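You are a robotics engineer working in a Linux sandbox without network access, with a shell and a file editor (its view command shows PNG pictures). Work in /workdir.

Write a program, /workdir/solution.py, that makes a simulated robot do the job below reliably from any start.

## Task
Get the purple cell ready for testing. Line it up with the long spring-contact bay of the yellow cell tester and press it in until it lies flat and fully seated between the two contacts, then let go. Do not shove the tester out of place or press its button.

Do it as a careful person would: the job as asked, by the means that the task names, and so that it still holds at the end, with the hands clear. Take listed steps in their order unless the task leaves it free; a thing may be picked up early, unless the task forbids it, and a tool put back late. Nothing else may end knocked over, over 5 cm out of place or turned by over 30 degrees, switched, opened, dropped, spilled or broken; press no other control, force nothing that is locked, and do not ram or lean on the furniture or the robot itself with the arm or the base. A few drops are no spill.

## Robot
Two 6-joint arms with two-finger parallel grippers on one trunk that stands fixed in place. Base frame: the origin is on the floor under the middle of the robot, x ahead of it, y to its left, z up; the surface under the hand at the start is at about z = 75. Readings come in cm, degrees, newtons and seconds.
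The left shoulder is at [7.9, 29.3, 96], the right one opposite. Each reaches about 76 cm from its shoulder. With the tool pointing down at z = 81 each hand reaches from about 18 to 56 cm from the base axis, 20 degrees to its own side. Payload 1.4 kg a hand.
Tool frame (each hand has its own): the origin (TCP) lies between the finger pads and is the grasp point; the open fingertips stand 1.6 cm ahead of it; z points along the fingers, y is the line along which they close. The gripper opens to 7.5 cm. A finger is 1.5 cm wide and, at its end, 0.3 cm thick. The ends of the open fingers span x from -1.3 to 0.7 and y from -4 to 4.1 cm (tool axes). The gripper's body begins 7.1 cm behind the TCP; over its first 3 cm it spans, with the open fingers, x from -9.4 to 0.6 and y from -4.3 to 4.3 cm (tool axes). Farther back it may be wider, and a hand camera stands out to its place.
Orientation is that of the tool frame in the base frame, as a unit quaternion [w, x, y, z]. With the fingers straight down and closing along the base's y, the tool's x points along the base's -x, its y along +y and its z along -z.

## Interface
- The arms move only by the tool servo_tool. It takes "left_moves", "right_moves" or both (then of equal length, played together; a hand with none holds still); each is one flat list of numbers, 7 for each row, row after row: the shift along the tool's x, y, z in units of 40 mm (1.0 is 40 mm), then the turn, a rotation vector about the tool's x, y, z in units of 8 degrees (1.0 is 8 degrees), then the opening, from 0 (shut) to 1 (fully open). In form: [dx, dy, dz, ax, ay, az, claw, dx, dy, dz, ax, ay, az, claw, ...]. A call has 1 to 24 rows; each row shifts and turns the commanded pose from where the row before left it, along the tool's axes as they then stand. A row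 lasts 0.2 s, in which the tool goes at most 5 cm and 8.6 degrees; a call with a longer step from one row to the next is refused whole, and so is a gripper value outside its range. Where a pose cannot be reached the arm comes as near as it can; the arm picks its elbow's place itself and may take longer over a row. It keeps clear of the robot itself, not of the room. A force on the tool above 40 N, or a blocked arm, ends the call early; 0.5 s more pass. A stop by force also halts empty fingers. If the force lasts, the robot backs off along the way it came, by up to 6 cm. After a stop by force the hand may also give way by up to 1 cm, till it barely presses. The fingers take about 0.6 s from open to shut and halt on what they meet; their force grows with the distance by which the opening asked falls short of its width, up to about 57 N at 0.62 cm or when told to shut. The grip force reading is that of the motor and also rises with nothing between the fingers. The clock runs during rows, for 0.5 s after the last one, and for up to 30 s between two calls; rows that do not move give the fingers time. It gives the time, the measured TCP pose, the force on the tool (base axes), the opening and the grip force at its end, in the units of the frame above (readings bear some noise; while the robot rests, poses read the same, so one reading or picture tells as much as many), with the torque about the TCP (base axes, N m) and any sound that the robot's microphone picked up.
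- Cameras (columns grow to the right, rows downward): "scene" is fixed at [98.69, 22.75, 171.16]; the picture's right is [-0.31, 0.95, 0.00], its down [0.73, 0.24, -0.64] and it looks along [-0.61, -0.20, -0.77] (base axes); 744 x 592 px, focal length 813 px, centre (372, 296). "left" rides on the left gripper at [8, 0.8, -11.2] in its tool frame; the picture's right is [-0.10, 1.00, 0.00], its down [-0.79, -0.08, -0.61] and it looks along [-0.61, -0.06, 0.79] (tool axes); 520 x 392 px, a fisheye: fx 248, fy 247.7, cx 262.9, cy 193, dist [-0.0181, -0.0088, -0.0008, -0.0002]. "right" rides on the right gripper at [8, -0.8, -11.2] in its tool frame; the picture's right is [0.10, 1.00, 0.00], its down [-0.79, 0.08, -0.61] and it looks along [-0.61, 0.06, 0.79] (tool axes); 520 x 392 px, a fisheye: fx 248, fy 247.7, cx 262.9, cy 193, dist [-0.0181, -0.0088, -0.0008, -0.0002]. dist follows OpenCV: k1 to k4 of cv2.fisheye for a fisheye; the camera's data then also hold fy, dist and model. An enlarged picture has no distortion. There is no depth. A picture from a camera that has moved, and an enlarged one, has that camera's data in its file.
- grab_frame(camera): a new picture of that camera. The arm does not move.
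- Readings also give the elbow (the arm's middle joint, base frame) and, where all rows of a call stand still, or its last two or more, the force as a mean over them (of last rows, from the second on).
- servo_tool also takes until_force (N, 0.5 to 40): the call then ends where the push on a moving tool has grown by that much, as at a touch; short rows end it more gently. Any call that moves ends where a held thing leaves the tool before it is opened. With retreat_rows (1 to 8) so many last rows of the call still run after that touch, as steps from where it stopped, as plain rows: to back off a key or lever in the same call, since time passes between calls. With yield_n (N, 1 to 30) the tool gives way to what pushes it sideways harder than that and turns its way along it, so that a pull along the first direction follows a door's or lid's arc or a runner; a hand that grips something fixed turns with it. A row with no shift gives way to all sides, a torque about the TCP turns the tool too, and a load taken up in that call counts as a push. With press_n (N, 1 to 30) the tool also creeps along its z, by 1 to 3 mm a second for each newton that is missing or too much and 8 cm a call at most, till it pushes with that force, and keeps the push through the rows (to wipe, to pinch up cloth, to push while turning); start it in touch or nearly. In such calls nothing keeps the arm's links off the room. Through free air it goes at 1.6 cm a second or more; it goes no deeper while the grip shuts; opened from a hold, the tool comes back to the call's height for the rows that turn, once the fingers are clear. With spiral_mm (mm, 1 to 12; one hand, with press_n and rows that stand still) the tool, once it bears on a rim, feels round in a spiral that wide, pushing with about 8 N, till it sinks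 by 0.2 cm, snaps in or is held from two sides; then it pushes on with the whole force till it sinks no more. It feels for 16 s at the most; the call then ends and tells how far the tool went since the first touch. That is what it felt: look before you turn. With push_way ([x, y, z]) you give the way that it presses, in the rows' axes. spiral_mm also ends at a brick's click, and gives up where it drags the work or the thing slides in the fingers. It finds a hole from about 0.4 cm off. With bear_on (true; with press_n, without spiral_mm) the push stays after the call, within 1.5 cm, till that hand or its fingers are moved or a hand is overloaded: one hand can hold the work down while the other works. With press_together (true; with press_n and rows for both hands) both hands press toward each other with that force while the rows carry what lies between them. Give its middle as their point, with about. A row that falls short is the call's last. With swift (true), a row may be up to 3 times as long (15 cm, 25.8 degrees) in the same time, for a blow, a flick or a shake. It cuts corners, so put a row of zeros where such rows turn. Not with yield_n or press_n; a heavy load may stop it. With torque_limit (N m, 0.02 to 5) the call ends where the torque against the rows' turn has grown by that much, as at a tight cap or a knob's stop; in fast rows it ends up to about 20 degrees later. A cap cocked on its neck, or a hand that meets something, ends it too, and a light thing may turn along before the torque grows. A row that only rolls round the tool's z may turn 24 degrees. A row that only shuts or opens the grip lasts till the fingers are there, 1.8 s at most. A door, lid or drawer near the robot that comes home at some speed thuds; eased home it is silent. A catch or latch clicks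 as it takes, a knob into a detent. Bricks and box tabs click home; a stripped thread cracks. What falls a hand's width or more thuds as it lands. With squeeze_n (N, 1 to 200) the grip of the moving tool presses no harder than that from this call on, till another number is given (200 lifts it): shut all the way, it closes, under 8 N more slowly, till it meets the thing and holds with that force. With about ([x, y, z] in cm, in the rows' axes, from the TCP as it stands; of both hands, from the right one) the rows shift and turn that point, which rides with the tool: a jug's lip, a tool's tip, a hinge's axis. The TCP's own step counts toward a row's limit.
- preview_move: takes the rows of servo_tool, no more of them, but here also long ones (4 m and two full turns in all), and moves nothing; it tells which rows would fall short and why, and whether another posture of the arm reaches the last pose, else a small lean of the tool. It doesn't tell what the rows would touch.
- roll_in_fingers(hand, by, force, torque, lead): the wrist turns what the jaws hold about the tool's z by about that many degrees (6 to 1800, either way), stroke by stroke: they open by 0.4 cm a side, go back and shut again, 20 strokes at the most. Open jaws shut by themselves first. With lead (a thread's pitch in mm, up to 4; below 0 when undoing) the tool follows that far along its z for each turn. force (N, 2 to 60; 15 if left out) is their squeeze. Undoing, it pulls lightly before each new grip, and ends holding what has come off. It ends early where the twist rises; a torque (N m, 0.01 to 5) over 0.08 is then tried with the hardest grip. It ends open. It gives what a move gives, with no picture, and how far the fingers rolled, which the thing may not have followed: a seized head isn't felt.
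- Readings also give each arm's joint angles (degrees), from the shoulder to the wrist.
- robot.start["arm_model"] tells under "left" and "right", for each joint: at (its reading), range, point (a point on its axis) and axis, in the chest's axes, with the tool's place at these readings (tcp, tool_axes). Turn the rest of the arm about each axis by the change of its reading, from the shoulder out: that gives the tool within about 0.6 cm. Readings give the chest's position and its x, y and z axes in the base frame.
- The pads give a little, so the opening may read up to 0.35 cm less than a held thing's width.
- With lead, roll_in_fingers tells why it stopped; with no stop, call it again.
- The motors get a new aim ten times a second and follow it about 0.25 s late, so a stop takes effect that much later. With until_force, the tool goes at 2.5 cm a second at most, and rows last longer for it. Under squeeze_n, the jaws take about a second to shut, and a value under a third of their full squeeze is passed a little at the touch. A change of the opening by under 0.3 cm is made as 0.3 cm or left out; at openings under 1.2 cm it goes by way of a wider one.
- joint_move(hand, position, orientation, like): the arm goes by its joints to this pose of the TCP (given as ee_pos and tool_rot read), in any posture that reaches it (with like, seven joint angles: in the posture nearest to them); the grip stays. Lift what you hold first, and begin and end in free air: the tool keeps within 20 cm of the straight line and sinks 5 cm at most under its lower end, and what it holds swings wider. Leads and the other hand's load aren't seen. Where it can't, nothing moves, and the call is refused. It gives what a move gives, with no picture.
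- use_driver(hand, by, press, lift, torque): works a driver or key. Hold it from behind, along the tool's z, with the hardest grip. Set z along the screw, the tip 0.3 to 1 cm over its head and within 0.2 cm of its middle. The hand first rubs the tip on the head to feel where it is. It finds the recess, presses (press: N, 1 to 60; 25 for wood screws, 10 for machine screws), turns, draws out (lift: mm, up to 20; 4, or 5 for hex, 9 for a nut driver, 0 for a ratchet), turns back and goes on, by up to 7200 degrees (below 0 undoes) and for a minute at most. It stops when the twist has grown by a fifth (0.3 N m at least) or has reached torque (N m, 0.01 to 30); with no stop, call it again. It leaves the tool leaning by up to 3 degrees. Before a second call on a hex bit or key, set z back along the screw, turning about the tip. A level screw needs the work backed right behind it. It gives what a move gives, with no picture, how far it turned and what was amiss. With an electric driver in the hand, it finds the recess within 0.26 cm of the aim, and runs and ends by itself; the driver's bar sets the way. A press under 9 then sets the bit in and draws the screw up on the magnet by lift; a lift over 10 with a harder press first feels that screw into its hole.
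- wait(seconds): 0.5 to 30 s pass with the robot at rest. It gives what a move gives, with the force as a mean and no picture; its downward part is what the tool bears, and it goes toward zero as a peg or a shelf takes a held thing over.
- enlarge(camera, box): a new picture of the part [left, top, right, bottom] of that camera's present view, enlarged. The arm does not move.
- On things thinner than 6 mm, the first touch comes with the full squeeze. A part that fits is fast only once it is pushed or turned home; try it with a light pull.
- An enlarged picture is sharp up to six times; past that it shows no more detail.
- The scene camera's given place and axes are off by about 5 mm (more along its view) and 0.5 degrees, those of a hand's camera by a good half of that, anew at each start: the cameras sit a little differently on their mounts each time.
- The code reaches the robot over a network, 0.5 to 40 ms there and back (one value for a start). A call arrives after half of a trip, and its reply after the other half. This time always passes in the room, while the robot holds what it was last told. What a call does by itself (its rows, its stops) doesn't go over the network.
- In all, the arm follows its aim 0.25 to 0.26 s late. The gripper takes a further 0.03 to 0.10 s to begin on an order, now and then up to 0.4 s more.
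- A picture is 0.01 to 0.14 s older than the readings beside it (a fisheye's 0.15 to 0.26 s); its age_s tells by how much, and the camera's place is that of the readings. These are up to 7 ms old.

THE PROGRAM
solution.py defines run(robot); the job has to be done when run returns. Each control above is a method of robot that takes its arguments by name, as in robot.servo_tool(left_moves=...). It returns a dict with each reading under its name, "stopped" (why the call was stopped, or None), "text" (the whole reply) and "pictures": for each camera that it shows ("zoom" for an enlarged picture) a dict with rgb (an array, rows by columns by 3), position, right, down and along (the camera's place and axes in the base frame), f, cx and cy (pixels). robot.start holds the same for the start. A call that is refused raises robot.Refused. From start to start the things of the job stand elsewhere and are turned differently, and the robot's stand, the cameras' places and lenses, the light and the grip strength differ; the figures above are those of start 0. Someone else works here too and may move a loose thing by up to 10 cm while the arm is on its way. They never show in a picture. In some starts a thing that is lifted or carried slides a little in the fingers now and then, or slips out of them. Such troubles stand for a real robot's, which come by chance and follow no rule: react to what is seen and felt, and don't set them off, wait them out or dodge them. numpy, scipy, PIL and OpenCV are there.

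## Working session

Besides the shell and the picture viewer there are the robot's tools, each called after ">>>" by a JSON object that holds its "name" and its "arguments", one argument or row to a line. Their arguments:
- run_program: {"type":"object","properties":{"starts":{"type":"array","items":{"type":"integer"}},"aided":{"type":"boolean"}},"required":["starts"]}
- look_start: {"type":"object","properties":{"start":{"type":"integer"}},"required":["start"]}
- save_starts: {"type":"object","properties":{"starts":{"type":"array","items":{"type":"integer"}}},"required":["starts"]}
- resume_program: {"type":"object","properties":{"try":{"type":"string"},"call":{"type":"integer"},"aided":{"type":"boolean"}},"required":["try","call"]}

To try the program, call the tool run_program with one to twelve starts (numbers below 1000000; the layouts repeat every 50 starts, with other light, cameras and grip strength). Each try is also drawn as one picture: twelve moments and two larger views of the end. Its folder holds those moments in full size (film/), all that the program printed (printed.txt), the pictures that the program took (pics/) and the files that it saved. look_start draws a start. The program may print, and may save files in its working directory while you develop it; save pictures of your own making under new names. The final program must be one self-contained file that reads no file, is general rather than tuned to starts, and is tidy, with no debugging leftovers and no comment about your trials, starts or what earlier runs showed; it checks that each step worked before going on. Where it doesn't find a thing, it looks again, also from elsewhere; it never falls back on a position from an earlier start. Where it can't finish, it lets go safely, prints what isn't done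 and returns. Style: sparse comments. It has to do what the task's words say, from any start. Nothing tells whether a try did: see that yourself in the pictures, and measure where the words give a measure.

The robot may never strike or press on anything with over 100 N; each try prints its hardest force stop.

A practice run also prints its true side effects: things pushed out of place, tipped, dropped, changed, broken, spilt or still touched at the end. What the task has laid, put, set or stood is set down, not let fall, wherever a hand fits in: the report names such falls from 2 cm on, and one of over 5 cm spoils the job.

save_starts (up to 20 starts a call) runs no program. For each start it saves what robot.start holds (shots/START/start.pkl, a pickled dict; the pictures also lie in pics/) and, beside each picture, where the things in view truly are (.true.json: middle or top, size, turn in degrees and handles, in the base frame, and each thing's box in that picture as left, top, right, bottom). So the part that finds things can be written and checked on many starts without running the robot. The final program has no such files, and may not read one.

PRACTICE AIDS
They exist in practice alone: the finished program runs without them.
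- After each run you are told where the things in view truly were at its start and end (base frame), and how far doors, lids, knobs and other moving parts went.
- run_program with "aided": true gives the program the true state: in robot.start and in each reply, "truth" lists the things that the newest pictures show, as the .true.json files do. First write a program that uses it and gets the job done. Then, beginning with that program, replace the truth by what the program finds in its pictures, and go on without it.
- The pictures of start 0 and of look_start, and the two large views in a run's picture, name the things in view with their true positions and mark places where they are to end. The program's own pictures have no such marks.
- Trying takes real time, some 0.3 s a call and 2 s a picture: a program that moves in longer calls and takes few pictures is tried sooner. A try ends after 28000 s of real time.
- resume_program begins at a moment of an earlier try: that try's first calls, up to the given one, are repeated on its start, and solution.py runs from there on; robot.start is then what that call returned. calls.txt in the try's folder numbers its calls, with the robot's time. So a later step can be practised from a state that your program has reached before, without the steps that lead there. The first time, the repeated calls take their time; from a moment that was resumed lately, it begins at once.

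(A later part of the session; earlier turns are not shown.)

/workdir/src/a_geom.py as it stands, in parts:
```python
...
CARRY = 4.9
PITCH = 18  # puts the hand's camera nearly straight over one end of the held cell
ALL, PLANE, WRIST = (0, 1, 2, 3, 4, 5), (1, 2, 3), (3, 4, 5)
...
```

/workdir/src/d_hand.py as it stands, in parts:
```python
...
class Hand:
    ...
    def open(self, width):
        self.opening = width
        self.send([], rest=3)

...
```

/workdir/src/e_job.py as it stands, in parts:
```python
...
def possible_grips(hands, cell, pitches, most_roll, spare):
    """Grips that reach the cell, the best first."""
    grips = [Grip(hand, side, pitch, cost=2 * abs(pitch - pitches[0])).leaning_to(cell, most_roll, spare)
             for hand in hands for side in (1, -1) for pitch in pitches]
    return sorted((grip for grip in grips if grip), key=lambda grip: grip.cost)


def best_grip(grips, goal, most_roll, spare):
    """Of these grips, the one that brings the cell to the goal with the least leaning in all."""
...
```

```bash
cd /workdir && sed -n 1,420p src/e_job.py
```

```text
# ---------------------------------------------------------------- planning

class Grip:
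    """A way to hold the cell: with the hand's camera over the plus end (side 1) or the minus end (-1)."""

    def __init__(self, hand, side, pitch, roll=0, cost=0):
        self.hand, self.side, self.pitch, self.roll, self.cost = hand, side, pitch, roll, cost

    def on(self, cell):
        R = facing(self.side * cell.axis, self.roll, self.pitch)
        return pose(R, cell.middle - R @ self.hand.pinch)

    def leaning_to(self, cell, most, spare=1.0):
        """This grip with the least roll that reaches the cell, or None."""
        outward = self.hand.chain.outward(pose(p=cell.middle))
        way = 1 if facing(self.side * cell.axis, 10)[:3, 2] @ outward > 0 else -1
        for roll in way * np.arange(0, most + 1, 4):
            grip = Grip(self.hand, self.side, self.pitch, roll, self.cost + abs(roll))
            if self.hand.chain.at_ease(grip.on(cell), spare):
                return grip
        return None


def possible_grips(hands, cell, pitches, most_roll, spare):
    """Grips that reach the cell, the best first."""
    grips = [Grip(hand, side, pitch, cost=2 * abs(pitch - pitches[0])).leaning_to(cell, most_roll, spare)
             for hand in hands for side in (1, -1) for pitch in pitches]
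    return sorted((grip for grip in grips if grip), key=lambda grip: grip.cost)


def best_grip(grips, goal, most_roll, spare):
    """Of these grips, the one that brings the cell to the goal with the least leaning in all."""
    best, least = None, np.inf
    for grip in grips:
        there = grip.leaning_to(goal, most_roll, spare) if grip.cost < least else None
        if there and grip.cost + 0.5 * abs(there.roll) < least:
            best, least = grip, grip.cost + 0.5 * abs(there.roll)
    return best


# ---------------------------------------------------------------- the job

class Job:
    def __init__(self, robot):
        self.robot = robot
        self.hands = [Hand(robot, "left"), Hand(robot, "right")]
        self.scene = Camera(robot, "scene")
        self.tester = self.cell = self.taken_from = None
        self.sureness, self.spare, self.floor, self.attempts_held = 0.0, 1.0, TABLE, 0

    @property
    def bay(self):
        return Rod(apply(self.tester, [SEAT_X, 0, SEAT]), self.tester[:3, 0])

    @property
    def mouth(self):
        return Rod(self.bay.middle + 1.5 * UP, self.bay.axis)

    def over_tester(self, point, margin=0.0):
        x, y, _ = apply(inverse(self.tester), point)
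        return abs(x) < 3.8 + margin and abs(y - 2.55) < 4.05 + margin

    def in_bay(self):
        """Whether the cell lies between the contacts, the right way round."""
        rod = self.cell.seen_from(inverse(self.tester))
        x, y, z = rod.middle
        return (abs(x - SEAT_X) < 0.3 and abs(y) < 0.5 and rod.axis[0] > 0 and abs(rod.axis[1]) < 0.15
                and z + CELL_HALF * abs(rod.axis[2]) < ENTERED + 0.33)

    def seated(self):
        rod = self.cell.seen_from(inverse(self.tester))
        return self.in_bay() and abs(rod.middle[1]) < 0.2 and rod.middle[2] + CELL_HALF * abs(rod.axis[2]) < SEAT + 0.25

    # ------------------------------------------------------------ finding

    def note_cell(self, view, rod):
        """Take this as the cell, its axis toward the plus end; earlier views count if it has kept its place."""
        if self.cell is None or abs(rod.axis @ self.cell.axis) < 0.9 or np.linalg.norm(rod.middle - self.cell.middle) > 4:
            self.sureness = 0.0
        else:
            rod = rod.toward(self.cell.axis)
        sureness = 0.7 * self.sureness + plus_ahead(view, rod)
        self.cell, self.sureness = rod.toward(sureness * rod.axis), abs(sureness)
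        log('cell', self.cell.middle, self.cell.axis, round(self.sureness, 1))

    def spot_tester(self, camera, whole):
        for guess in yellow_spots(whole):
            tester = find_tester(camera.look((apply(guess, [0, 2.5, DECK]), 8)), guess, 180)
            if tester is not None:
                eye = whole.place[:3, 3]
                origin = eye + (tester[:3, 3] - eye) * (eye[2] - TABLE) / (eye[2] - tester[2, 3])
                self.tester = pose(turn_onto(tester[:3, 2], UP) @ tester[:3, :3], origin)
                log('tester', self.tester[:3, 3], self.tester[:3, 0])
                return True
        return False

    def spot_cell(self, camera, whole):
        for _, guess in lying_cells(whole, TABLE + CELL_R):
            view = camera.look((guess.middle, 5))
            rod = loose_cell(view, TABLE + CELL_R)
            if rod is not None:
                ends = view.pixels(apply(inverse(view.place), rod.middle + np.outer([-2, 2], rod.axis)))
                a, b = view.on_level(ends, TABLE + SEAT + 0.3)
                if not self.over_tester((a + b) / 2):
                    a, b = view.on_level(ends, TABLE + CELL_R)
                self.note_cell(view, rod)
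                self.cell = Rod((a + b) / 2, b - a).toward(self.cell.axis)
                return True
        return False

    def park(self, hand):
        place = hand.chain.points[0] * [1, 1.15, 0] + [19, 0, TABLE + 23]
        if not hand.held and np.linalg.norm(hand.tool[:3, 3] - place) > 3:
            hand.rise(14)
            hand.jump(pose(facing([-1, 0]), place))

    def outlooks(self):
        """Cameras to look with: that of the scene, then the hands' from several places."""
        yield self.scene
        for hand in self.hands:
            if hand.held:
                yield hand.camera
            self.park(hand)
        yield self.scene
        for hand in () if any(hand.held for hand in self.hands) else self.hands:
            foot = hand.chain.points[0] * [1, 1, 0]
            for angle in (40, 15, 65):
                outward = turn(-np.sign(foot[1]) * np.radians(angle) * UP)[:, 0]
                hand.jump(pose(facing(np.cross(UP, outward)), foot + 38 * outward + (TABLE + 15) * UP))
                hand.send([], rest=3)
                yield hand.camera
            self.park(hand)

    def survey(self, need_cell):
        need_tester = True
        for camera in self.outlooks():
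            whole = camera.look_round()
            need_tester = need_tester and not self.spot_tester(camera, whole)
            need_cell = need_cell and (need_tester or not self.spot_cell(camera, whole))
            if not need_tester and not need_cell:
                return
        raise Trouble(f"the {'tester' if need_tester else 'cell'} is not to be seen")

    def see_tester(self, hand):
        """Find the tester from close by; the picture also shows what the hand holds."""
        held = [(apply(hand.tool, hand.held.middle), 3.2)] if hand.held else []
        for radius, turns in ((5.5, 0), (10, 180)):
            view = hand.camera.look((apply(self.tester, [0, 1.8, 2]), radius), *held)
            tester = find_tester(view, self.tester, turns)
            if tester is not None:
                self.tester = tester
                return view
        raise Trouble("the tester is not where it was")

    def see_on_tester(self, hand):
        """The tester and the cell on it, from one picture. Between the contacts the cell has few ways to lie."""
        last = self.cell.seen_from(inverse(self.tester))
        view = self.see_tester(hand)
        self.cell = last.seen_from(self.tester)
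        rod, share = expected_cell(view, self.cell, np.cross(UP, self.cell.axis), (2, 2, 2, 0.5, 0.3))
        x, y, z = apply(inverse(self.tester), rod.middle)
        log('  free', np.array([x, y, z]), rod.seen_from(inverse(self.tester)).axis, round(share, 2))
        share -= 0.08
        for z, slope in ((SEAT, 0), (ENTERED, 0), (ENTERED, 0.22), (ENTERED, -0.22)) if np.hypot(x, y) < 1.5 else ():
            guess = Rod([SEAT_X, 0, z], [1, 0, slope]).seen_from(self.tester)
            between, agreeing = expected_cell(view, guess, self.tester[:3, 1], (0.03, 0.2, 0.2, 0.05, 0.05), False)
            if agreeing > share:
                rod, share = between, agreeing
        if share < 0.35:
            raise Trouble("the cell is not where it was")
        self.note_cell(view, rod)
        log('on tester', self.cell.seen_from(inverse(self.tester)).middle, self.cell.seen_from(inverse(self.tester)).axis, round(share, 2), TRUE())

    def see_loose(self, hand, radius):
        if self.over_tester(self.cell.middle, 1):
            return self.see_on_tester(hand)
        for radius in (radius, 14):
            view = hand.camera.look((self.cell.middle, radius))
            for _, guess in lying_cells(view, self.cell.middle[2])[:1] if radius > 10 else ():
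                view = hand.camera.look((guess.middle, 6))
            rod = loose_cell(view, self.cell.middle[2])
            if rod is not None:
                return self.note_cell(view, rod)
        raise Trouble("the cell is not where it was")

    def see_held(self, hand, view=None):
        """Find the cell in the fingers anew, for it may have slid.

        Its ends show best against the table, so in a picture of the tester its place lengthwise is kept.
        """
        if not hand.holds():
            raise Trouble("the cell is not in the fingers")
        tool, last, rod, share = hand.tool, hand.held, None, 0.0
        if view is not None:
            guess = Rod(last.middle + last.axis * ((hand.gauged - last.middle) @ last.axis), last.axis)
            rod, share = expected_cell(view, guess.seen_from(tool), tool[:3, 1], (0.015, 0.1, 0.4, 0.03, 0.15))
        if share < 0.3:
            view = view or hand.camera.look((apply(tool, last.middle), 4))
            anew, agreeing = expected_cell(view, last.seen_from(tool), tool[:3, 1], (0.6, 0.25, 0.6, 0.04, 0.15))
            if agreeing > share + 0.1:
                rod, share, hand.gauged = anew, agreeing, apply(inverse(tool), anew.middle)
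        if share < 0.2 or np.linalg.norm(rod.middle - apply(tool, hand.pinch)) > 3:
            raise Trouble("the cell is not to be seen in the fingers")
        hand.held = rod.seen_from(inverse(tool))
        log('  held', hand.held.middle, hand.held.axis, round(share, 2), hand.width)
        return rod

    # ------------------------------------------------------------ picking up

    def plan(self):
        """A grip, and where to lay the cell for a new grip if none takes it straight to the bay."""
        most_roll = 36 if self.over_tester(self.cell.middle) else 12
        grips = possible_grips(self.hands, self.cell, (PITCH, PITCH - 3, PITCH - 6), most_roll, self.spare)
        grip = best_grip(grips, self.mouth, 40, self.spare)
        if grip:
            return grip, None
        grips = (possible_grips(self.hands, self.cell, (0, -6, 6, -12, 12), most_roll, self.spare)
                 or possible_grips(self.hands, self.cell, (0, -10, 10, -20, 20, -28), max(most_roll, 24), 0.5))
        for hand in self.hands:
            self.park(hand)
        bearers = [hand for hand in self.hands if possible_grips([hand], self.mouth, [PITCH], 40, self.spare)]
        for place in bare_places(self.scene.look_round(), self.cell) if grips else ():
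            near = [hand for hand in bearers if 25 < np.linalg.norm((place - hand.chain.points[0])[:2]) < 49]
            for angle in (0, 180, 60, -60, 120, -120) if near else ():
                there = Rod(place, turn(np.radians(angle) * UP) @ self.bay.axis)
                if best_grip(possible_grips(near, there, [PITCH], 0, self.spare + 1), self.mouth, 40, self.spare):
                    grip = best_grip(grips[:8], there, 8, self.spare)
                    if grip:
                        return grip, there
        raise Trouble("no hand can bring the cell to the bay")

    def approach(self, grip):
        """Bring the open fingers over the cell, wherever it has got to; False if this grip does not reach it there."""
        hand, chain = grip.hand, grip.hand.chain
        for other in self.hands:
            if other is not hand:
                self.park(other)
        hand.opening = 3.0
        T, close = grip.on(self.cell), False
        hand.rise(9)
        hand.travel(chain.above(T, 10), chain.above(T, 7))
        for _ in range(8):
            self.see_loose(hand, 4.5 if close else 7)
            change, T = gap(T, grip.on(self.cell)), grip.on(self.cell)
            if not chain.at_ease(T, 0.25):
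                return False
            if np.linalg.norm(change[:2]) > (1.5 if close else 3.5) or np.linalg.norm(change[3:]) > 0.3:
                hand.rise(6)
                hand.travel(chain.above(T, 7))
                close = False
            elif close:
                return True
            else:
                hand.glide(shifted(T, 2.8 * UP), pace=1.5)
                close = True
        raise Trouble("the cell does not keep its place")

    def touch_down(self, hand, point, goal):
        """Lower till the tool comes to rest on something, keeping a point of it over the goal."""
        stalls = 0
        for _ in range(14):
            before = apply(hand.tool, point)
            hand.nudge(point, (goal - before) * [1, 1, 0] - 0.4 * UP)
            log('  down', apply(hand.tool, point) - goal, np.degrees(hand.lead()), hand.bearing())
            stalls = stalls + 1 if before[2] - apply(hand.tool, point)[2] < 0.1 else 0
            if stalls > 1 and hand.bearing() > 2.8 or stalls > 2:
                return hand.ease()
        raise Trouble("the fingers met nothing")

    def pick(self, grip):
        hand = grip.hand
        for _ in range(3):
            cell = self.cell
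            R = turn_onto(unit(cell.axis * [1, 1, 0]), cell.axis) @ grip.on(cell)[:3, :3]
            hand.steer(hand.pinch, cell.middle + 1.7 * UP, R, (0.2, 0.4))
            hand.send([], rest=1)
            self.see_loose(hand, 4)
            change = np.linalg.norm(self.cell.middle - cell.middle)
            if change > 2 or self.cell.axis @ cell.axis < 0.95:
                raise Trouble("the cell has moved")
            if change < 0.5:
                break
        cell = self.cell
        hand.steer(hand.pinch, cell.middle + 0.7 * UP, R, (0.2, 0.3), 3)
        height = apply(inverse(self.tester), cell.middle)[2] if self.over_tester(cell.middle) else CELL_R
        if height > RAIL:
            hand.open(2.4)
            hand.steer(hand.pinch, cell.middle + max(0.2, 2.5 - height) * UP, R, (0.12, 0.15))
        else:
            self.taken_from = cell if height == CELL_R else self.taken_from
            self.touch_down(hand, hand.pinch, cell.middle)
            if abs(grip.roll) > 5:
                hand.open(2.0)
                self.touch_down(hand, hand.pinch, cell.middle)
        width = hand.opening
        hand.shut()
        log('shut', hand.width, apply(hand.tool, hand.pinch) - cell.middle, TRUE())
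        hand.held, self.attempts_held = Rod(hand.pinch, R.T @ cell.axis), 0
        self.floor = apply(hand.tool, hand.pinch)[2] - height
        self.floor = self.see_held(hand).middle[2] - height
        middle = hand.held.middle
        if height < RAIL:
            depth = (CELL_R - (width / 2 + 0.3) * abs(R[2, 1]) - 0.4 * abs(R[2, 0])) / abs(R[2, 2])
            hand.tips = np.array([hand.tips[0], middle[1], middle[2] + depth])
        self.lift(hand)
        self.see_held(hand)

    def lift(self, hand):
        """Raise the held cell just high enough to clear the tester, so that it cannot fall far."""
        middle = hand.held.middle
        start = apply(hand.tool, middle)
        if start[2] < self.floor + CARRY - 1.6:
            hand.nudge(middle, 1.2 * UP)
        hand.steer(middle, np.r_[start[:2], self.floor + CARRY - 0.2], None, (1.0, 0.45), 3)
        hand.send([], rest=1)

    def carry(self, hand, goal, most_roll):
        """Bring the held cell level above the goal; gives the grip that it then has."""
        side = np.sign(hand.held.axis[0])
        pitch = np.degrees(np.arcsin(side * hand.held.axis[2]))
        grips = (Grip(hand, side, level).leaning_to(goal, most_roll, spare) for level, spare in ((pitch, 1), (pitch, 0.4)))
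        grip = next((grip for grip in grips if grip), None)
        if grip is None:
            raise Trouble("the cell cannot be brought there with this grip")
        log('carry', side, grip.roll, pitch, TRUE())
        R = grip.on(goal)[:3, :3]
        hand.travel(pose(R, np.r_[goal.middle[:2], self.floor + CARRY] - R @ hand.held.middle), pace=2.0)
        return grip

    def let_go(self, hand):
        self.cell, hand.held = hand.held.seen_from(hand.tool), None
        hand.open(2.1)
        start, back = apply(hand.tool, hand.tips), -hand.tool[:3, 2]
        for rise in (0.9, 1.9):
            hand.nudge(hand.tips, start + rise * back - apply(hand.tool, hand.tips))
        hand.open(3.5)

    def set_down(self, hand, place):
        self.carry(hand, place, 20)
        self.see_held(hand)
        hand.steer(hand.held.middle, np.r_[place.middle[:2], self.floor + 2.4], None, (0.5, 0.5), 3)
        self.touch_down(hand, hand.held.middle, place.middle)
        self.let_go(hand)

    # ------------------------------------------------------------ putting in

    def insert(self, hand):
        """Lower the cell between the contacts, watching it and the tester in the same picture, and let go."""
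        low = ENTERED + 0.008 * abs(self.carry(hand, self.mouth, 44).roll)
        biases = itertools.cycle(np.sign(hand.held.axis[0]) * np.array([0, -0.1, 0.1, -0.2, 0.2]))
        bias, stalls, sank_from, entered = next(biases), 0, None, ENTERED + 0.18
        for _ in range(80):
            cell = self.see_held(hand, self.see_tester(hand))
            middle, axes = hand.held.middle, self.tester[:3, :3]
            x, y, z = apply(inverse(self.tester), cell.middle) - [SEAT_X + bias, 0, 0]
            twist = turn_vector(turn_onto(cell.axis, self.bay.axis))
            skew, slope = np.degrees(np.linalg.norm(twist)), cell.axis @ axes[:, 2]
            stalls = stalls + 1 if sank_from is not None and sank_from - z < 0.1 else 0
            tipped, sank_from = sank_from is not None and abs(slope) > 0.075, None
            log('at', np.array([x + bias, y, z]), np.degrees(twist @ axes), 'lead', np.degrees(hand.lead()), hand.bearing(), TRUE())
            if np.hypot(x, y) > 3.5 or skew > 20:
                self.lift(hand)
                self.carry(hand, self.mouth, 44)
            elif not tipped and abs(x) < 0.3 and abs(y) < 0.5 and z < (entered if stalls > 1 else low):
                hand.ease()
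                return self.let_go(hand)
            elif z < 3.4 and (tipped or stalls > 1) or z < 3.15 and (abs(x) > (0.09 if z > 2.8 else 0.3) or abs(y) > 0.45):
                log('blocked', x + bias, z, slope)
                if tipped:
                    bias = np.clip(x + bias - 0.09 * np.sign(slope), -0.25, 0.25)
                elif stalls > 1 and abs(x) < 0.09:
                    bias, entered = next(biases), max(entered, min(z - 0.35, 2.85))
                hand.ease()
                hand.nudge(middle, axes @ [0, 0, 3.6 - z], joints=PLANE, rest=2)
            elif z > 3.95 or z > 3.15 and (abs(x) > 0.35 or abs(y) > 0.5 or skew > 2.5):
                height = max(3.6, z - 0.8) if np.hypot(x, y) < 0.8 and skew < 8 else max(z, 4.0)
                hand.nudge(middle, axes @ [-x, -y, height - z], twist, rest=2)
            elif z > 3.15 and (abs(x) > 0.05 or abs(y) > 0.25):
                hand.nudge(middle, axes @ [-x, -y, 0], twist * UP, WRIST, rest=2)
            else:
                sank_from = z
                hand.nudge(middle, axes @ [0, -y, -np.clip(z - 2.7, 0.3, 0.6)], joints=PLANE, rest=2)
        raise Trouble("the cell would not line up with the bay")

    def press(self, hand, force):
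        """Press on the cell, nearer its higher end, with the tips of the nearly shut fingers astride its back."""
        R, astride = hand.tool[:3, :3], hand.tips + [0, 0, 0.5]
        slope = self.cell.axis @ self.tester[:3, 2]
        goal = self.cell.middle + np.clip(8 * slope, -1, 1) * self.cell.axis
        hand.steer(astride, goal - 0.8 * R[:, 2], R, (0.15, 0.3))
        hand.open(0.9)
        hand.steer(astride, goal - 0.5 * R[:, 2], R, (0.12, 0.35))
        log('astride', (apply(hand.tool, astride) - goal) @ self.tester[:3, :3], hand.width, TRUE())
        hand.heard = ""
        hand.nudge(astride, goal - apply(hand.tool, astride) - 0.3 * UP)
        log('touch', (apply(hand.tool, astride) - goal) @ self.tester[:3, :3], np.degrees(hand.lead()), hand.bearing(), hand.heard, TRUE())
        hand.push(astride, force)
        log('pushed', (apply(hand.tool, astride) - goal) @ self.tester[:3, :3], np.degrees(hand.lead()), hand.bearing(), hand.heard, hand.width, TRUE())
        hand.ease()
        start = apply(hand.tool, astride)
        for rise in (0.9, 1.8):
            hand.nudge(astride, start + rise * unit(UP - R[:, 2]) - apply(hand.tool, astride))
        hand.open(3.5)

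    def seat(self, hand):
        """With the hand upright, whose camera then sees the cell's height best, press till the cell lies flat."""
        side = np.sign(hand.tool[:3, 0] @ self.bay.axis)
        grips = (Grip(hand, side, pitch).leaning_to(self.mouth, 44, 0.7) for pitch in (0, 6, 12, PITCH))
        grip = next((grip for grip in grips if grip), None)
        if grip is None:
            raise Trouble("the cell is out of reach")
        hand.glide(shifted(grip.on(self.mouth), 1.6 * UP), pace=1.0)
        for force in (13, 19, 27, None):
            self.see_on_tester(hand)
            if self.seated():
                return
            if not self.in_bay():
                raise Trouble("the cell does not lie between the contacts")
```

```bash
cd /workdir && sed -n '421,$p' src/e_job.py; cat src/z_dev.py; cat build.sh lg.sh
```

```text
            if force:
                self.press(hand, force)
        raise Trouble("the cell does not go all the way in")

    # ------------------------------------------------------------ the whole

    def holder(self):
        return next((hand for hand in self.hands if hand.held), None)

    def attempt(self):
        """Whether the cell is seated; it is not if it was only laid elsewhere."""
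        hand = self.holder()
        if hand and self.attempts_held > 1 and self.taken_from:
            self.set_down(hand, self.taken_from)
            return False
        self.attempts_held += 1
        self.survey(need_cell=hand is None)
        if hand is None:
            for _ in range(4):
                grip, place = self.plan()
                log('plan', grip.hand.name, grip.side, grip.roll, grip.pitch, place and (place.middle, place.axis))
                if self.approach(grip):
                    break
            else:
                raise Trouble("the cell is out of reach")
            hand = grip.hand
            if not self.in_bay():
                self.pick(grip)
            if hand.held and place:
                self.set_down(hand, place)
                return False
        if hand.held:
            self.insert(hand)
        self.seat(hand)
        return True

    def withdraw(self):
        """Bring the hands up into free air; a held cell only as high as it is carried."""
        for hand in self.hands:
            if hand.held and hand.holds():
                self.lift(hand)
                continue
            hand.held = None
            if hand.opening < 2 and hand.width > 0.95:
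                hand.open(2.4)
            hand.rise(14)
            if hand.lost:
                hand.jump(hand.tool)

    def give_up(self):
        """Lay a held cell down, where it was taken from or else right here, and clear the hands."""
        hand = self.holder()
        for step in (lambda: self.set_down(hand, self.taken_from or self.cell),
                     lambda: self.touch_down(hand, hand.pinch, apply(hand.tool, hand.pinch)),
                     lambda: self.let_go(hand), self.withdraw):
            try:
                if self.holder() or step == self.withdraw:
                    step()
            except (Trouble, self.robot.Refused):
                continue

    def run(self):
        problem = None
        for _ in range(12):
            try:
                self.withdraw()
                if self.attempt():
                    self.withdraw()
                    print("The cell is seated in the tester.")
                    return
            except (Trouble, self.robot.Refused) as trouble:
                problem = trouble
                log('TROUBLE', trouble, TRUE())
                print('TROUBLE', trouble)
        self.give_up()
        print(f"Not done: the cell is not seated, because {problem}.")


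def run(robot):
    Job(robot).run()


# ---- development hooks
np.set_printoptions(precision=2, suppress=True, linewidth=220)
OFFSET = np.zeros(3)
STATE = {}
_LOG = []
def log(*a):
    _LOG.append(' '.join(str(x) for x in a))
    open('log.txt', 'a').write(f"[{STATE.get('n', 0)}] " + _LOG[-1] + '\n')
HANDS = {}
_init = Hand.__init__
def _new(s, r, n): _init(s, r, n); HANDS[n] = s
Hand.__init__ = _new
class Spy:
    def __init__(s, r):
        s._r = r; s.start = r.start; s.Refused = r.Refused; s.note(r.start); STATE['n'] = 0
        if not all(k in (r.start.get('pictures') or {}) for k in ('left', 'right', 'scene')):
            s.start = dict(r.start); s.start['pictures'] = {}
            for k in ('left', 'right', 'scene'):
                o = r.grab_frame(camera=k); s.start['pictures'][k] = o['pictures'][k]; s.note(o)
    def note(s, o):
        for t in o.get('truth') or []:
            if t['name'] == 'lithium cell' and (('cell' not in STATE and abs(t['centre'][2] - 75.7) < .06) or 'cell' in STATE and s.mine(t, o)):
                STATE['cell'] = t
            if t['name'] == 'tester bay': STATE['bay'] = t
    def mine(s, t, o):
        others = [u for u in o['truth'] if u['name'] in ('remote control', 'cell tray')]
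        STATE.setdefault('others', {}).update({u['name']: u['centre'] for u in others})
        b = np.array(STATE['bay']['top'][:2]) if 'bay' in STATE else np.array([50, 4])
        if 'b0' not in STATE: STATE['b0'] = b
        return all(np.linalg.norm(np.array(t['centre'][:2]) - STATE['b0'] - d) > 1.5 for d in ([-9.5, -26.3], [-26.9, -46]))
    def __getattr__(s, k):
        f = getattr(s._r, k)
        def call(**a):
            STATE['n'] += 1
            o = f(**a); s.note(o)
            if k in ('servo_tool', 'joint_move'):
                n = a.get('hand') or ('left' if 'left_moves' in a else 'right'); h = HANDS.get(n)
                if h is not None:
                    old = h.reading; h.reading = o; g = gap(h.tool, h.aim)
                    open('trace.txt', 'a').write(f"[{STATE['n']}] {n[0]} t {o['t']} aim {h.aim[:3,3]} gap {g[:3]} {np.degrees(g[3:])} q {np.degrees(h.joints)} F {o[n + '_ft_force']} w {h.width} {o.get('heard') or ''}\n"); h.reading = old
            if o.get('stopped'): log('STOPPED', o['stopped'], o.get('heard'))
            return o
        return call
def TRUE():
    if 'cell' not in STATE or 'bay' not in STATE: return ''
    c, b = STATE['cell'], STATE['bay']
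    d = (np.array(c['centre']) - [*b['top'][:2], 75]) @ turn(UP * np.radians(b['yaw']))
    return f"TRUE {d} yaw {c['yaw']} bay {b['top'][:2]} {b['yaw']}"
DEBUG = {}
def POL(view, rod, groove, text):
    s = 0
    if 'cell' in STATE:
        a = np.radians(STATE['cell']['yaw']); s = np.sign(rod.axis @ [np.cos(a), np.sin(a), 0])
        import pickle
        if s * (groove + text) < 0.7:
            pickle.dump(dict(rgb=view.rgb, f=view.f, centre=view.centre, place=view.place, middle=rod.middle, axis=rod.axis, sign=s), open(f"pol_{STATE['n']:03d}.pkl", 'wb'))
    log(f'  POL {"true" if s else "raw"} groove {(s or 1) * groove:.2f} text {(s or 1) * text:.2f}')
_run = run
def run(robot):
    import traceback
    try:
        _run(Spy(robot))
    except Exception:
        log(traceback.format_exc()); print(traceback.format_exc()[-600:])
    print(TRUE())
import builtins
def print(*a): builtins.print(' '.join(map(str, a))[:110])
#!/bin/bash
cat src/a_geom.py src/b_vision.py src/b2_find.py > solution.py; printf '\n\n' >> solution.py; cat src/c_arm.py src/d_hand.py src/e_job.py src/z_dev.py "$@" >> solution.py
python -m pyflakes solution.py 2>/dev/null; python -c "import ast;ast.parse(open('solution.py').read())"
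#!/bin/bash
# lg.sh dir [from] [to] [extra filter]
awk -v a=${2:-0} -v b=${3:-9999} '{n=substr($1,2,length($1)-2)+0; if(n>=a&&n<=b)print}' runs/$1/log.txt | grep -v "tester n\|loose share\|POL${4:+\|$4}" | sed 's/ bay \[.*//; s/the commanded pose.*//; s/  */ /g' | cut -c1-170
```

```bash
cd /workdir && cat t5.py; cat t9.py; cat ds.py; ls runs
```

```text
exec(open('/workdir/ds.py').read())
import time
class R: pass
for s in range(40):
    d=pickle.load(open(f'shots/{s}/start.pkl','rb')); th=json.load(open(f'shots/{s}/pics/000_scene.true.json'))['things']
    c=[t for t in th if t['name']=='lithium cell' and t['centre'][2]<75.8][0]; bay=[t for t in th if t['name']=='tester bay'][0]['top']
    a=np.radians(c['yaw']); ax=np.array([np.cos(a),np.sin(a),0]); r=R(); r.start=d
    t0=time.time(); j=Job(r); j.tester=pose(turn(UP*np.pi/4),[*bay[:2],75]); j.cell=Rod(c['centre'],ax)
    j.park=lambda h:None; j.scene.look_round=lambda:View(d['pictures']['scene'])
    try:
        g,p=j.plan(); there=g.leaning_to(p or j.mouth,44); up=Grip(g.hand,g.side,0).leaning_to(j.mouth,44,.7)
        print(s,g.hand.name[0],g.side,g.roll,g.pitch,'>',there.roll,up and up.roll,p and p.middle[:2],round(time.time()-t0,1),end=' | ' if s%4<3 else '\n')
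    except Trouble as e: print(s,e)
exec(open('/workdir/ds.py').read())
def tool_of(v,name='left'):
    k=1 if name=='left' else -1
    m=pose(Rotation.from_matrix(np.array([[-0.10*k,1,0],[-.79,-.08*k,-.61],[-.61,-.06*k,.79]]).T).as_matrix(),[8,.8*k,-11.2]); return v.place@inverse(m)
def data(run):
    fn=run+'/held.pkl'
    if os.path.exists(fn): return pickle.load(open(fn,'rb'))
    out=[]; T=None
    for c,f,ls in samples(run):
        h=[l for l in ls if l.strip().startswith('held')]; at=[l for l in ls if l.startswith('at ')]
        if not h: continue
        v=View(pic(f)); m,a=vec(h[0])[:2]
        if at:
            T=find_tester(v,T,0) if T is not None else None
            if T is None: T=find_tester(v,yellow_spots(v)[0],180)
            if T is None: continue
            out.append((c,f,Rod(m,a),T,vec(at[0])[3],vec(at[0])[0]))
        else: out.append((c,f,Rod(m,a),None,None,None))
    out=[(c,f,(r.middle,r.axis),T,t,o) for c,f,r,T,t,o in out]
    pickle.dump(out,open(fn,'wb')); return out
FREE=(0.6,0.25,0.6,0.04,0.15); TRACK=(0.015,0.1,0.4,0.03,0.15)
def one(run):
    rows=[]; txt=''; acc=[]
    def flush():
        nonlocal txt,acc
        if acc: A=np.array(acc); txt+=f'\n   n{len(A)} mean {np.median(A,0)} sd {A.std(0)[[0,2,3,5,6]]}'; acc=[]
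    for c,f,(m,a),T,true,old in data(run):
        v=View(pic(f)); tool=tool_of(v)
        if T is None:
            flush(); r,s=expected_cell(v,Rod(m,a).seen_from(tool),tool[:3,1],FREE); gauge=last=r.seen_from(inverse(tool)); continue
        o=[]
        for D,G in((FREE,last),(TRACK,Rod(last.middle+last.axis*((gauge.middle-last.middle)@last.axis),last.axis))):
            r,s=expected_cell(v,G.seen_from(tool),tool[:3,1],D); e=apply(inverse(T),r.middle)-[SEAT_X,0,0]-true; o+=[e[0]*np.sign(a[0]),e[2],s]
        last=r.seen_from(inverse(tool)); acc.append(np.r_[(old-true)[0]*np.sign(a[0]),(old-true)[2],o])
    flush(); return run[5:]+txt
if __name__=='__main__':
    from multiprocessing import Pool
    for t in Pool(4).map(one,sorted(sum([glob.glob(f'runs/{a}*') for a in sys.argv[1:]],[]))): print(t)
import pickle,json,glob,re,os,sys
exec(open('solution.py').read())
def log(*a): pass
print=builtins.print
def POL(*a): pass
def pic(f):
    j=json.load(open(f[:-4]+'.json')); j['rgb']=cv2.imread(f)[...,::-1]; return j
def samples(run):
    """(call, file, tool pose or None, log lines of that call)"""
    calls=[int(l.split()[0]) for l in open(run+'/calls.txt') if 'enlarge' in l]
    files=sorted(glob.glob(run+'/pics/*.json')); zooms=[f for f in files if 'zoom' in f]
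    L={}
    for l in open(run+'/log.txt'):
        m=re.match(r'\[(\d+)\] (.*)',l)
        if m: L.setdefault(int(m[1]),[]).append(m[2])
    for c,z in zip(calls,zooms): yield c,z[:-5]+'.png',L.get(c,[])
def vec(s): return [np.array(x.split(),float) for x in re.findall(r'\[([-\d\. e]+)\]',s)]
def draw(view,rods,patch=None,text=''):
    im=np.clip(view.rgb*1.3,0,255).astype(np.uint8)[...,::-1].copy()
    if patch is not None: cv2.polylines(im,[cv2.convexHull(patch.astype(np.int32))],True,(255,255,0))
    for rod,col in zip(rods,((0,0,255),(0,255,0),(0,255,255))):
        for p in view.pixels(cell_outline(rod.seen_from(inverse(view.place)))[0]): cv2.circle(im,tuple(int(v) for v in np.clip(p,-9,2000)),1,col,-1)
    cv2.putText(im,text,(3,18),0,.6,(0,255,0),1); return cv2.resize(im,(400,400),interpolation=cv2.INTER_AREA)
def sheet(T,cols=5,out='pics/m.png'):
    while len(T)%cols: T.append(0*T[0])
    cv2.imwrite(out,np.vstack([np.hstack(T[i:i+cols]) for i in range(0,len(T),cols)]))
002_start1
004_start3
004_start4
005_start4
006_start10
007_start0
008_start0
009_start4
010_start4
011_start4
012_start4
013_start0
014_start10
014_start23
014_start27
014_start3
014_start4
014_start8
015_start3
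016_start1
016_start23
016_start27
016_start3
016_start36
016_start5
017_start27
018_start27
019_start36
020_start10
020_start23
020_start27
020_start36
021_start27
022_start27
023_start27
024_start27
```

```bash
cd /workdir && python - <<'E'
import re
s=open('src/e_job.py').read()
s=s.replace("cost=2 * abs(pitch - pitches[0])","cost=0.6 * abs(pitch - pitches[0])")
s=s.replace("""        grips = possible_grips(self.hands, self.cell, (PITCH, PITCH - 3, PITCH - 6), most_roll, self.spare)
        grip = best_grip(grips, self.mouth, 40, self.spare)
""","""        grips = possible_grips(self.hands, self.cell, PITCHES, most_roll, self.spare)
        grip = best_grip(grips, self.mouth, 40, self.spare)
""")
s=s.replace("possible_grips([hand], self.mouth, [PITCH], 40, self.spare)","possible_grips([hand], self.mouth, PITCHES[:4], 24, self.spare)")
s=s.replace("best_grip(possible_grips(near, there, [PITCH], 0, self.spare + 1), self.mouth, 40, self.spare)","best_grip(possible_grips(near, there, PITCHES[:4:3], 0, self.spare + 1), self.mouth, 28, self.spare)")
s=s.replace("for pitch in (0, 6, 12, PITCH))","for pitch in (0, 6, -6, 12, -12, 18))")
open('src/e_job.py','w').write(s)
s=open('src/a_geom.py').read()
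s=s.replace("PITCH = 18  # puts the hand's camera nearly straight over one end of the held cell","PITCHES = (18, 12, 6, 0, -6, -12)  # the first puts the hand's camera nearly straight over one end of the cell")
open('src/a_geom.py','w').write(s)
E
./build.sh && time python t5.py
```

```text
0 l -1 0 0 > 0 0 None 0.1 | 1 r -1 0 0 > 0 None [40.5 -2.1] 0.7 | 2 l -1 0 -12 > 12 16 None 0.2 | 3 l 1 0 18 > -4 -4 None 0.1
4 l -1 0 -12 > 8 12 None 0.3 | 5 l 1 0 -6 > 0 0 None 0.2 | 6 l 1 0 -12 > -12 -4 None 0.3 | 7 l 1 0 -12 > -12 -4 None 0.3
8 l -1 0 18 > 36 24 None 0.2 | 9 l 1 -8 18 > -4 -4 None 0.1 | 10 l -1 0 0 > 0 0 None 0.2 | 11 l 1 0 -12 > 0 0 None 0.2
12 l 1 0 0 > 0 0 None 0.1 | 13 l 1 0 -6 > -12 -8 None 0.3 | 14 l 1 0 18 > 0 0 None 0.1 | 15 l -1 0 -6 > 0 0 None 0.2
16 l -1 0 0 > 0 0 None 0.2 | 17 r -1 0 0 > 0 None [40.6 -3.1] 0.5 | 18 l -1 0 18 > 24 12 None 0.2 | 19 l -1 0 -6 > 4 4 None 0.3
20 l -1 0 18 > 24 12 None 0.2 | 21 l -1 0 -12 > 12 16 None 0.3 | 22 l 1 0 0 > 0 0 None 0.1 | 23 r 1 0 0 > 0 None [35.8 -7.6] 0.5
24 l -1 8 -12 > 12 16 None 0.2 | 25 l 1 0 18 > 0 0 None 0.1 | 26 l 1 0 18 > -4 -4 None 0.1 | 27 r 1 0 0 > 0 None [33.6 -8.8] 0.6
28 l 1 0 -6 > -8 -4 None 0.3 | 29 l -1 0 -12 > 8 12 None 0.3 | 30 l -1 0 -12 > 8 12 None 0.2 | 31 l 1 -12 12 > -20 -20 None 0.2
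32 l -1 0 -12 > 8 12 None 0.2 | 33 l -1 0 -6 > 8 8 None 0.2 | 34 l 1 8 -6 > -8 -4 None 0.2 | 35 l 1 -8 18 > -4 -8 None 0.1
36 r -1 0 -12 > 4 None [43.8  4.8] 0.5 | 37 l -1 0 -12 > 8 12 None 0.2 | 38 l 1 -4 18 > -16 -16 None 0.2 | 39 l 1 0 -12 > -12 -4 None 0.3
real	0m10.062s
user	0m10.086s
sys	0m0.116s
```

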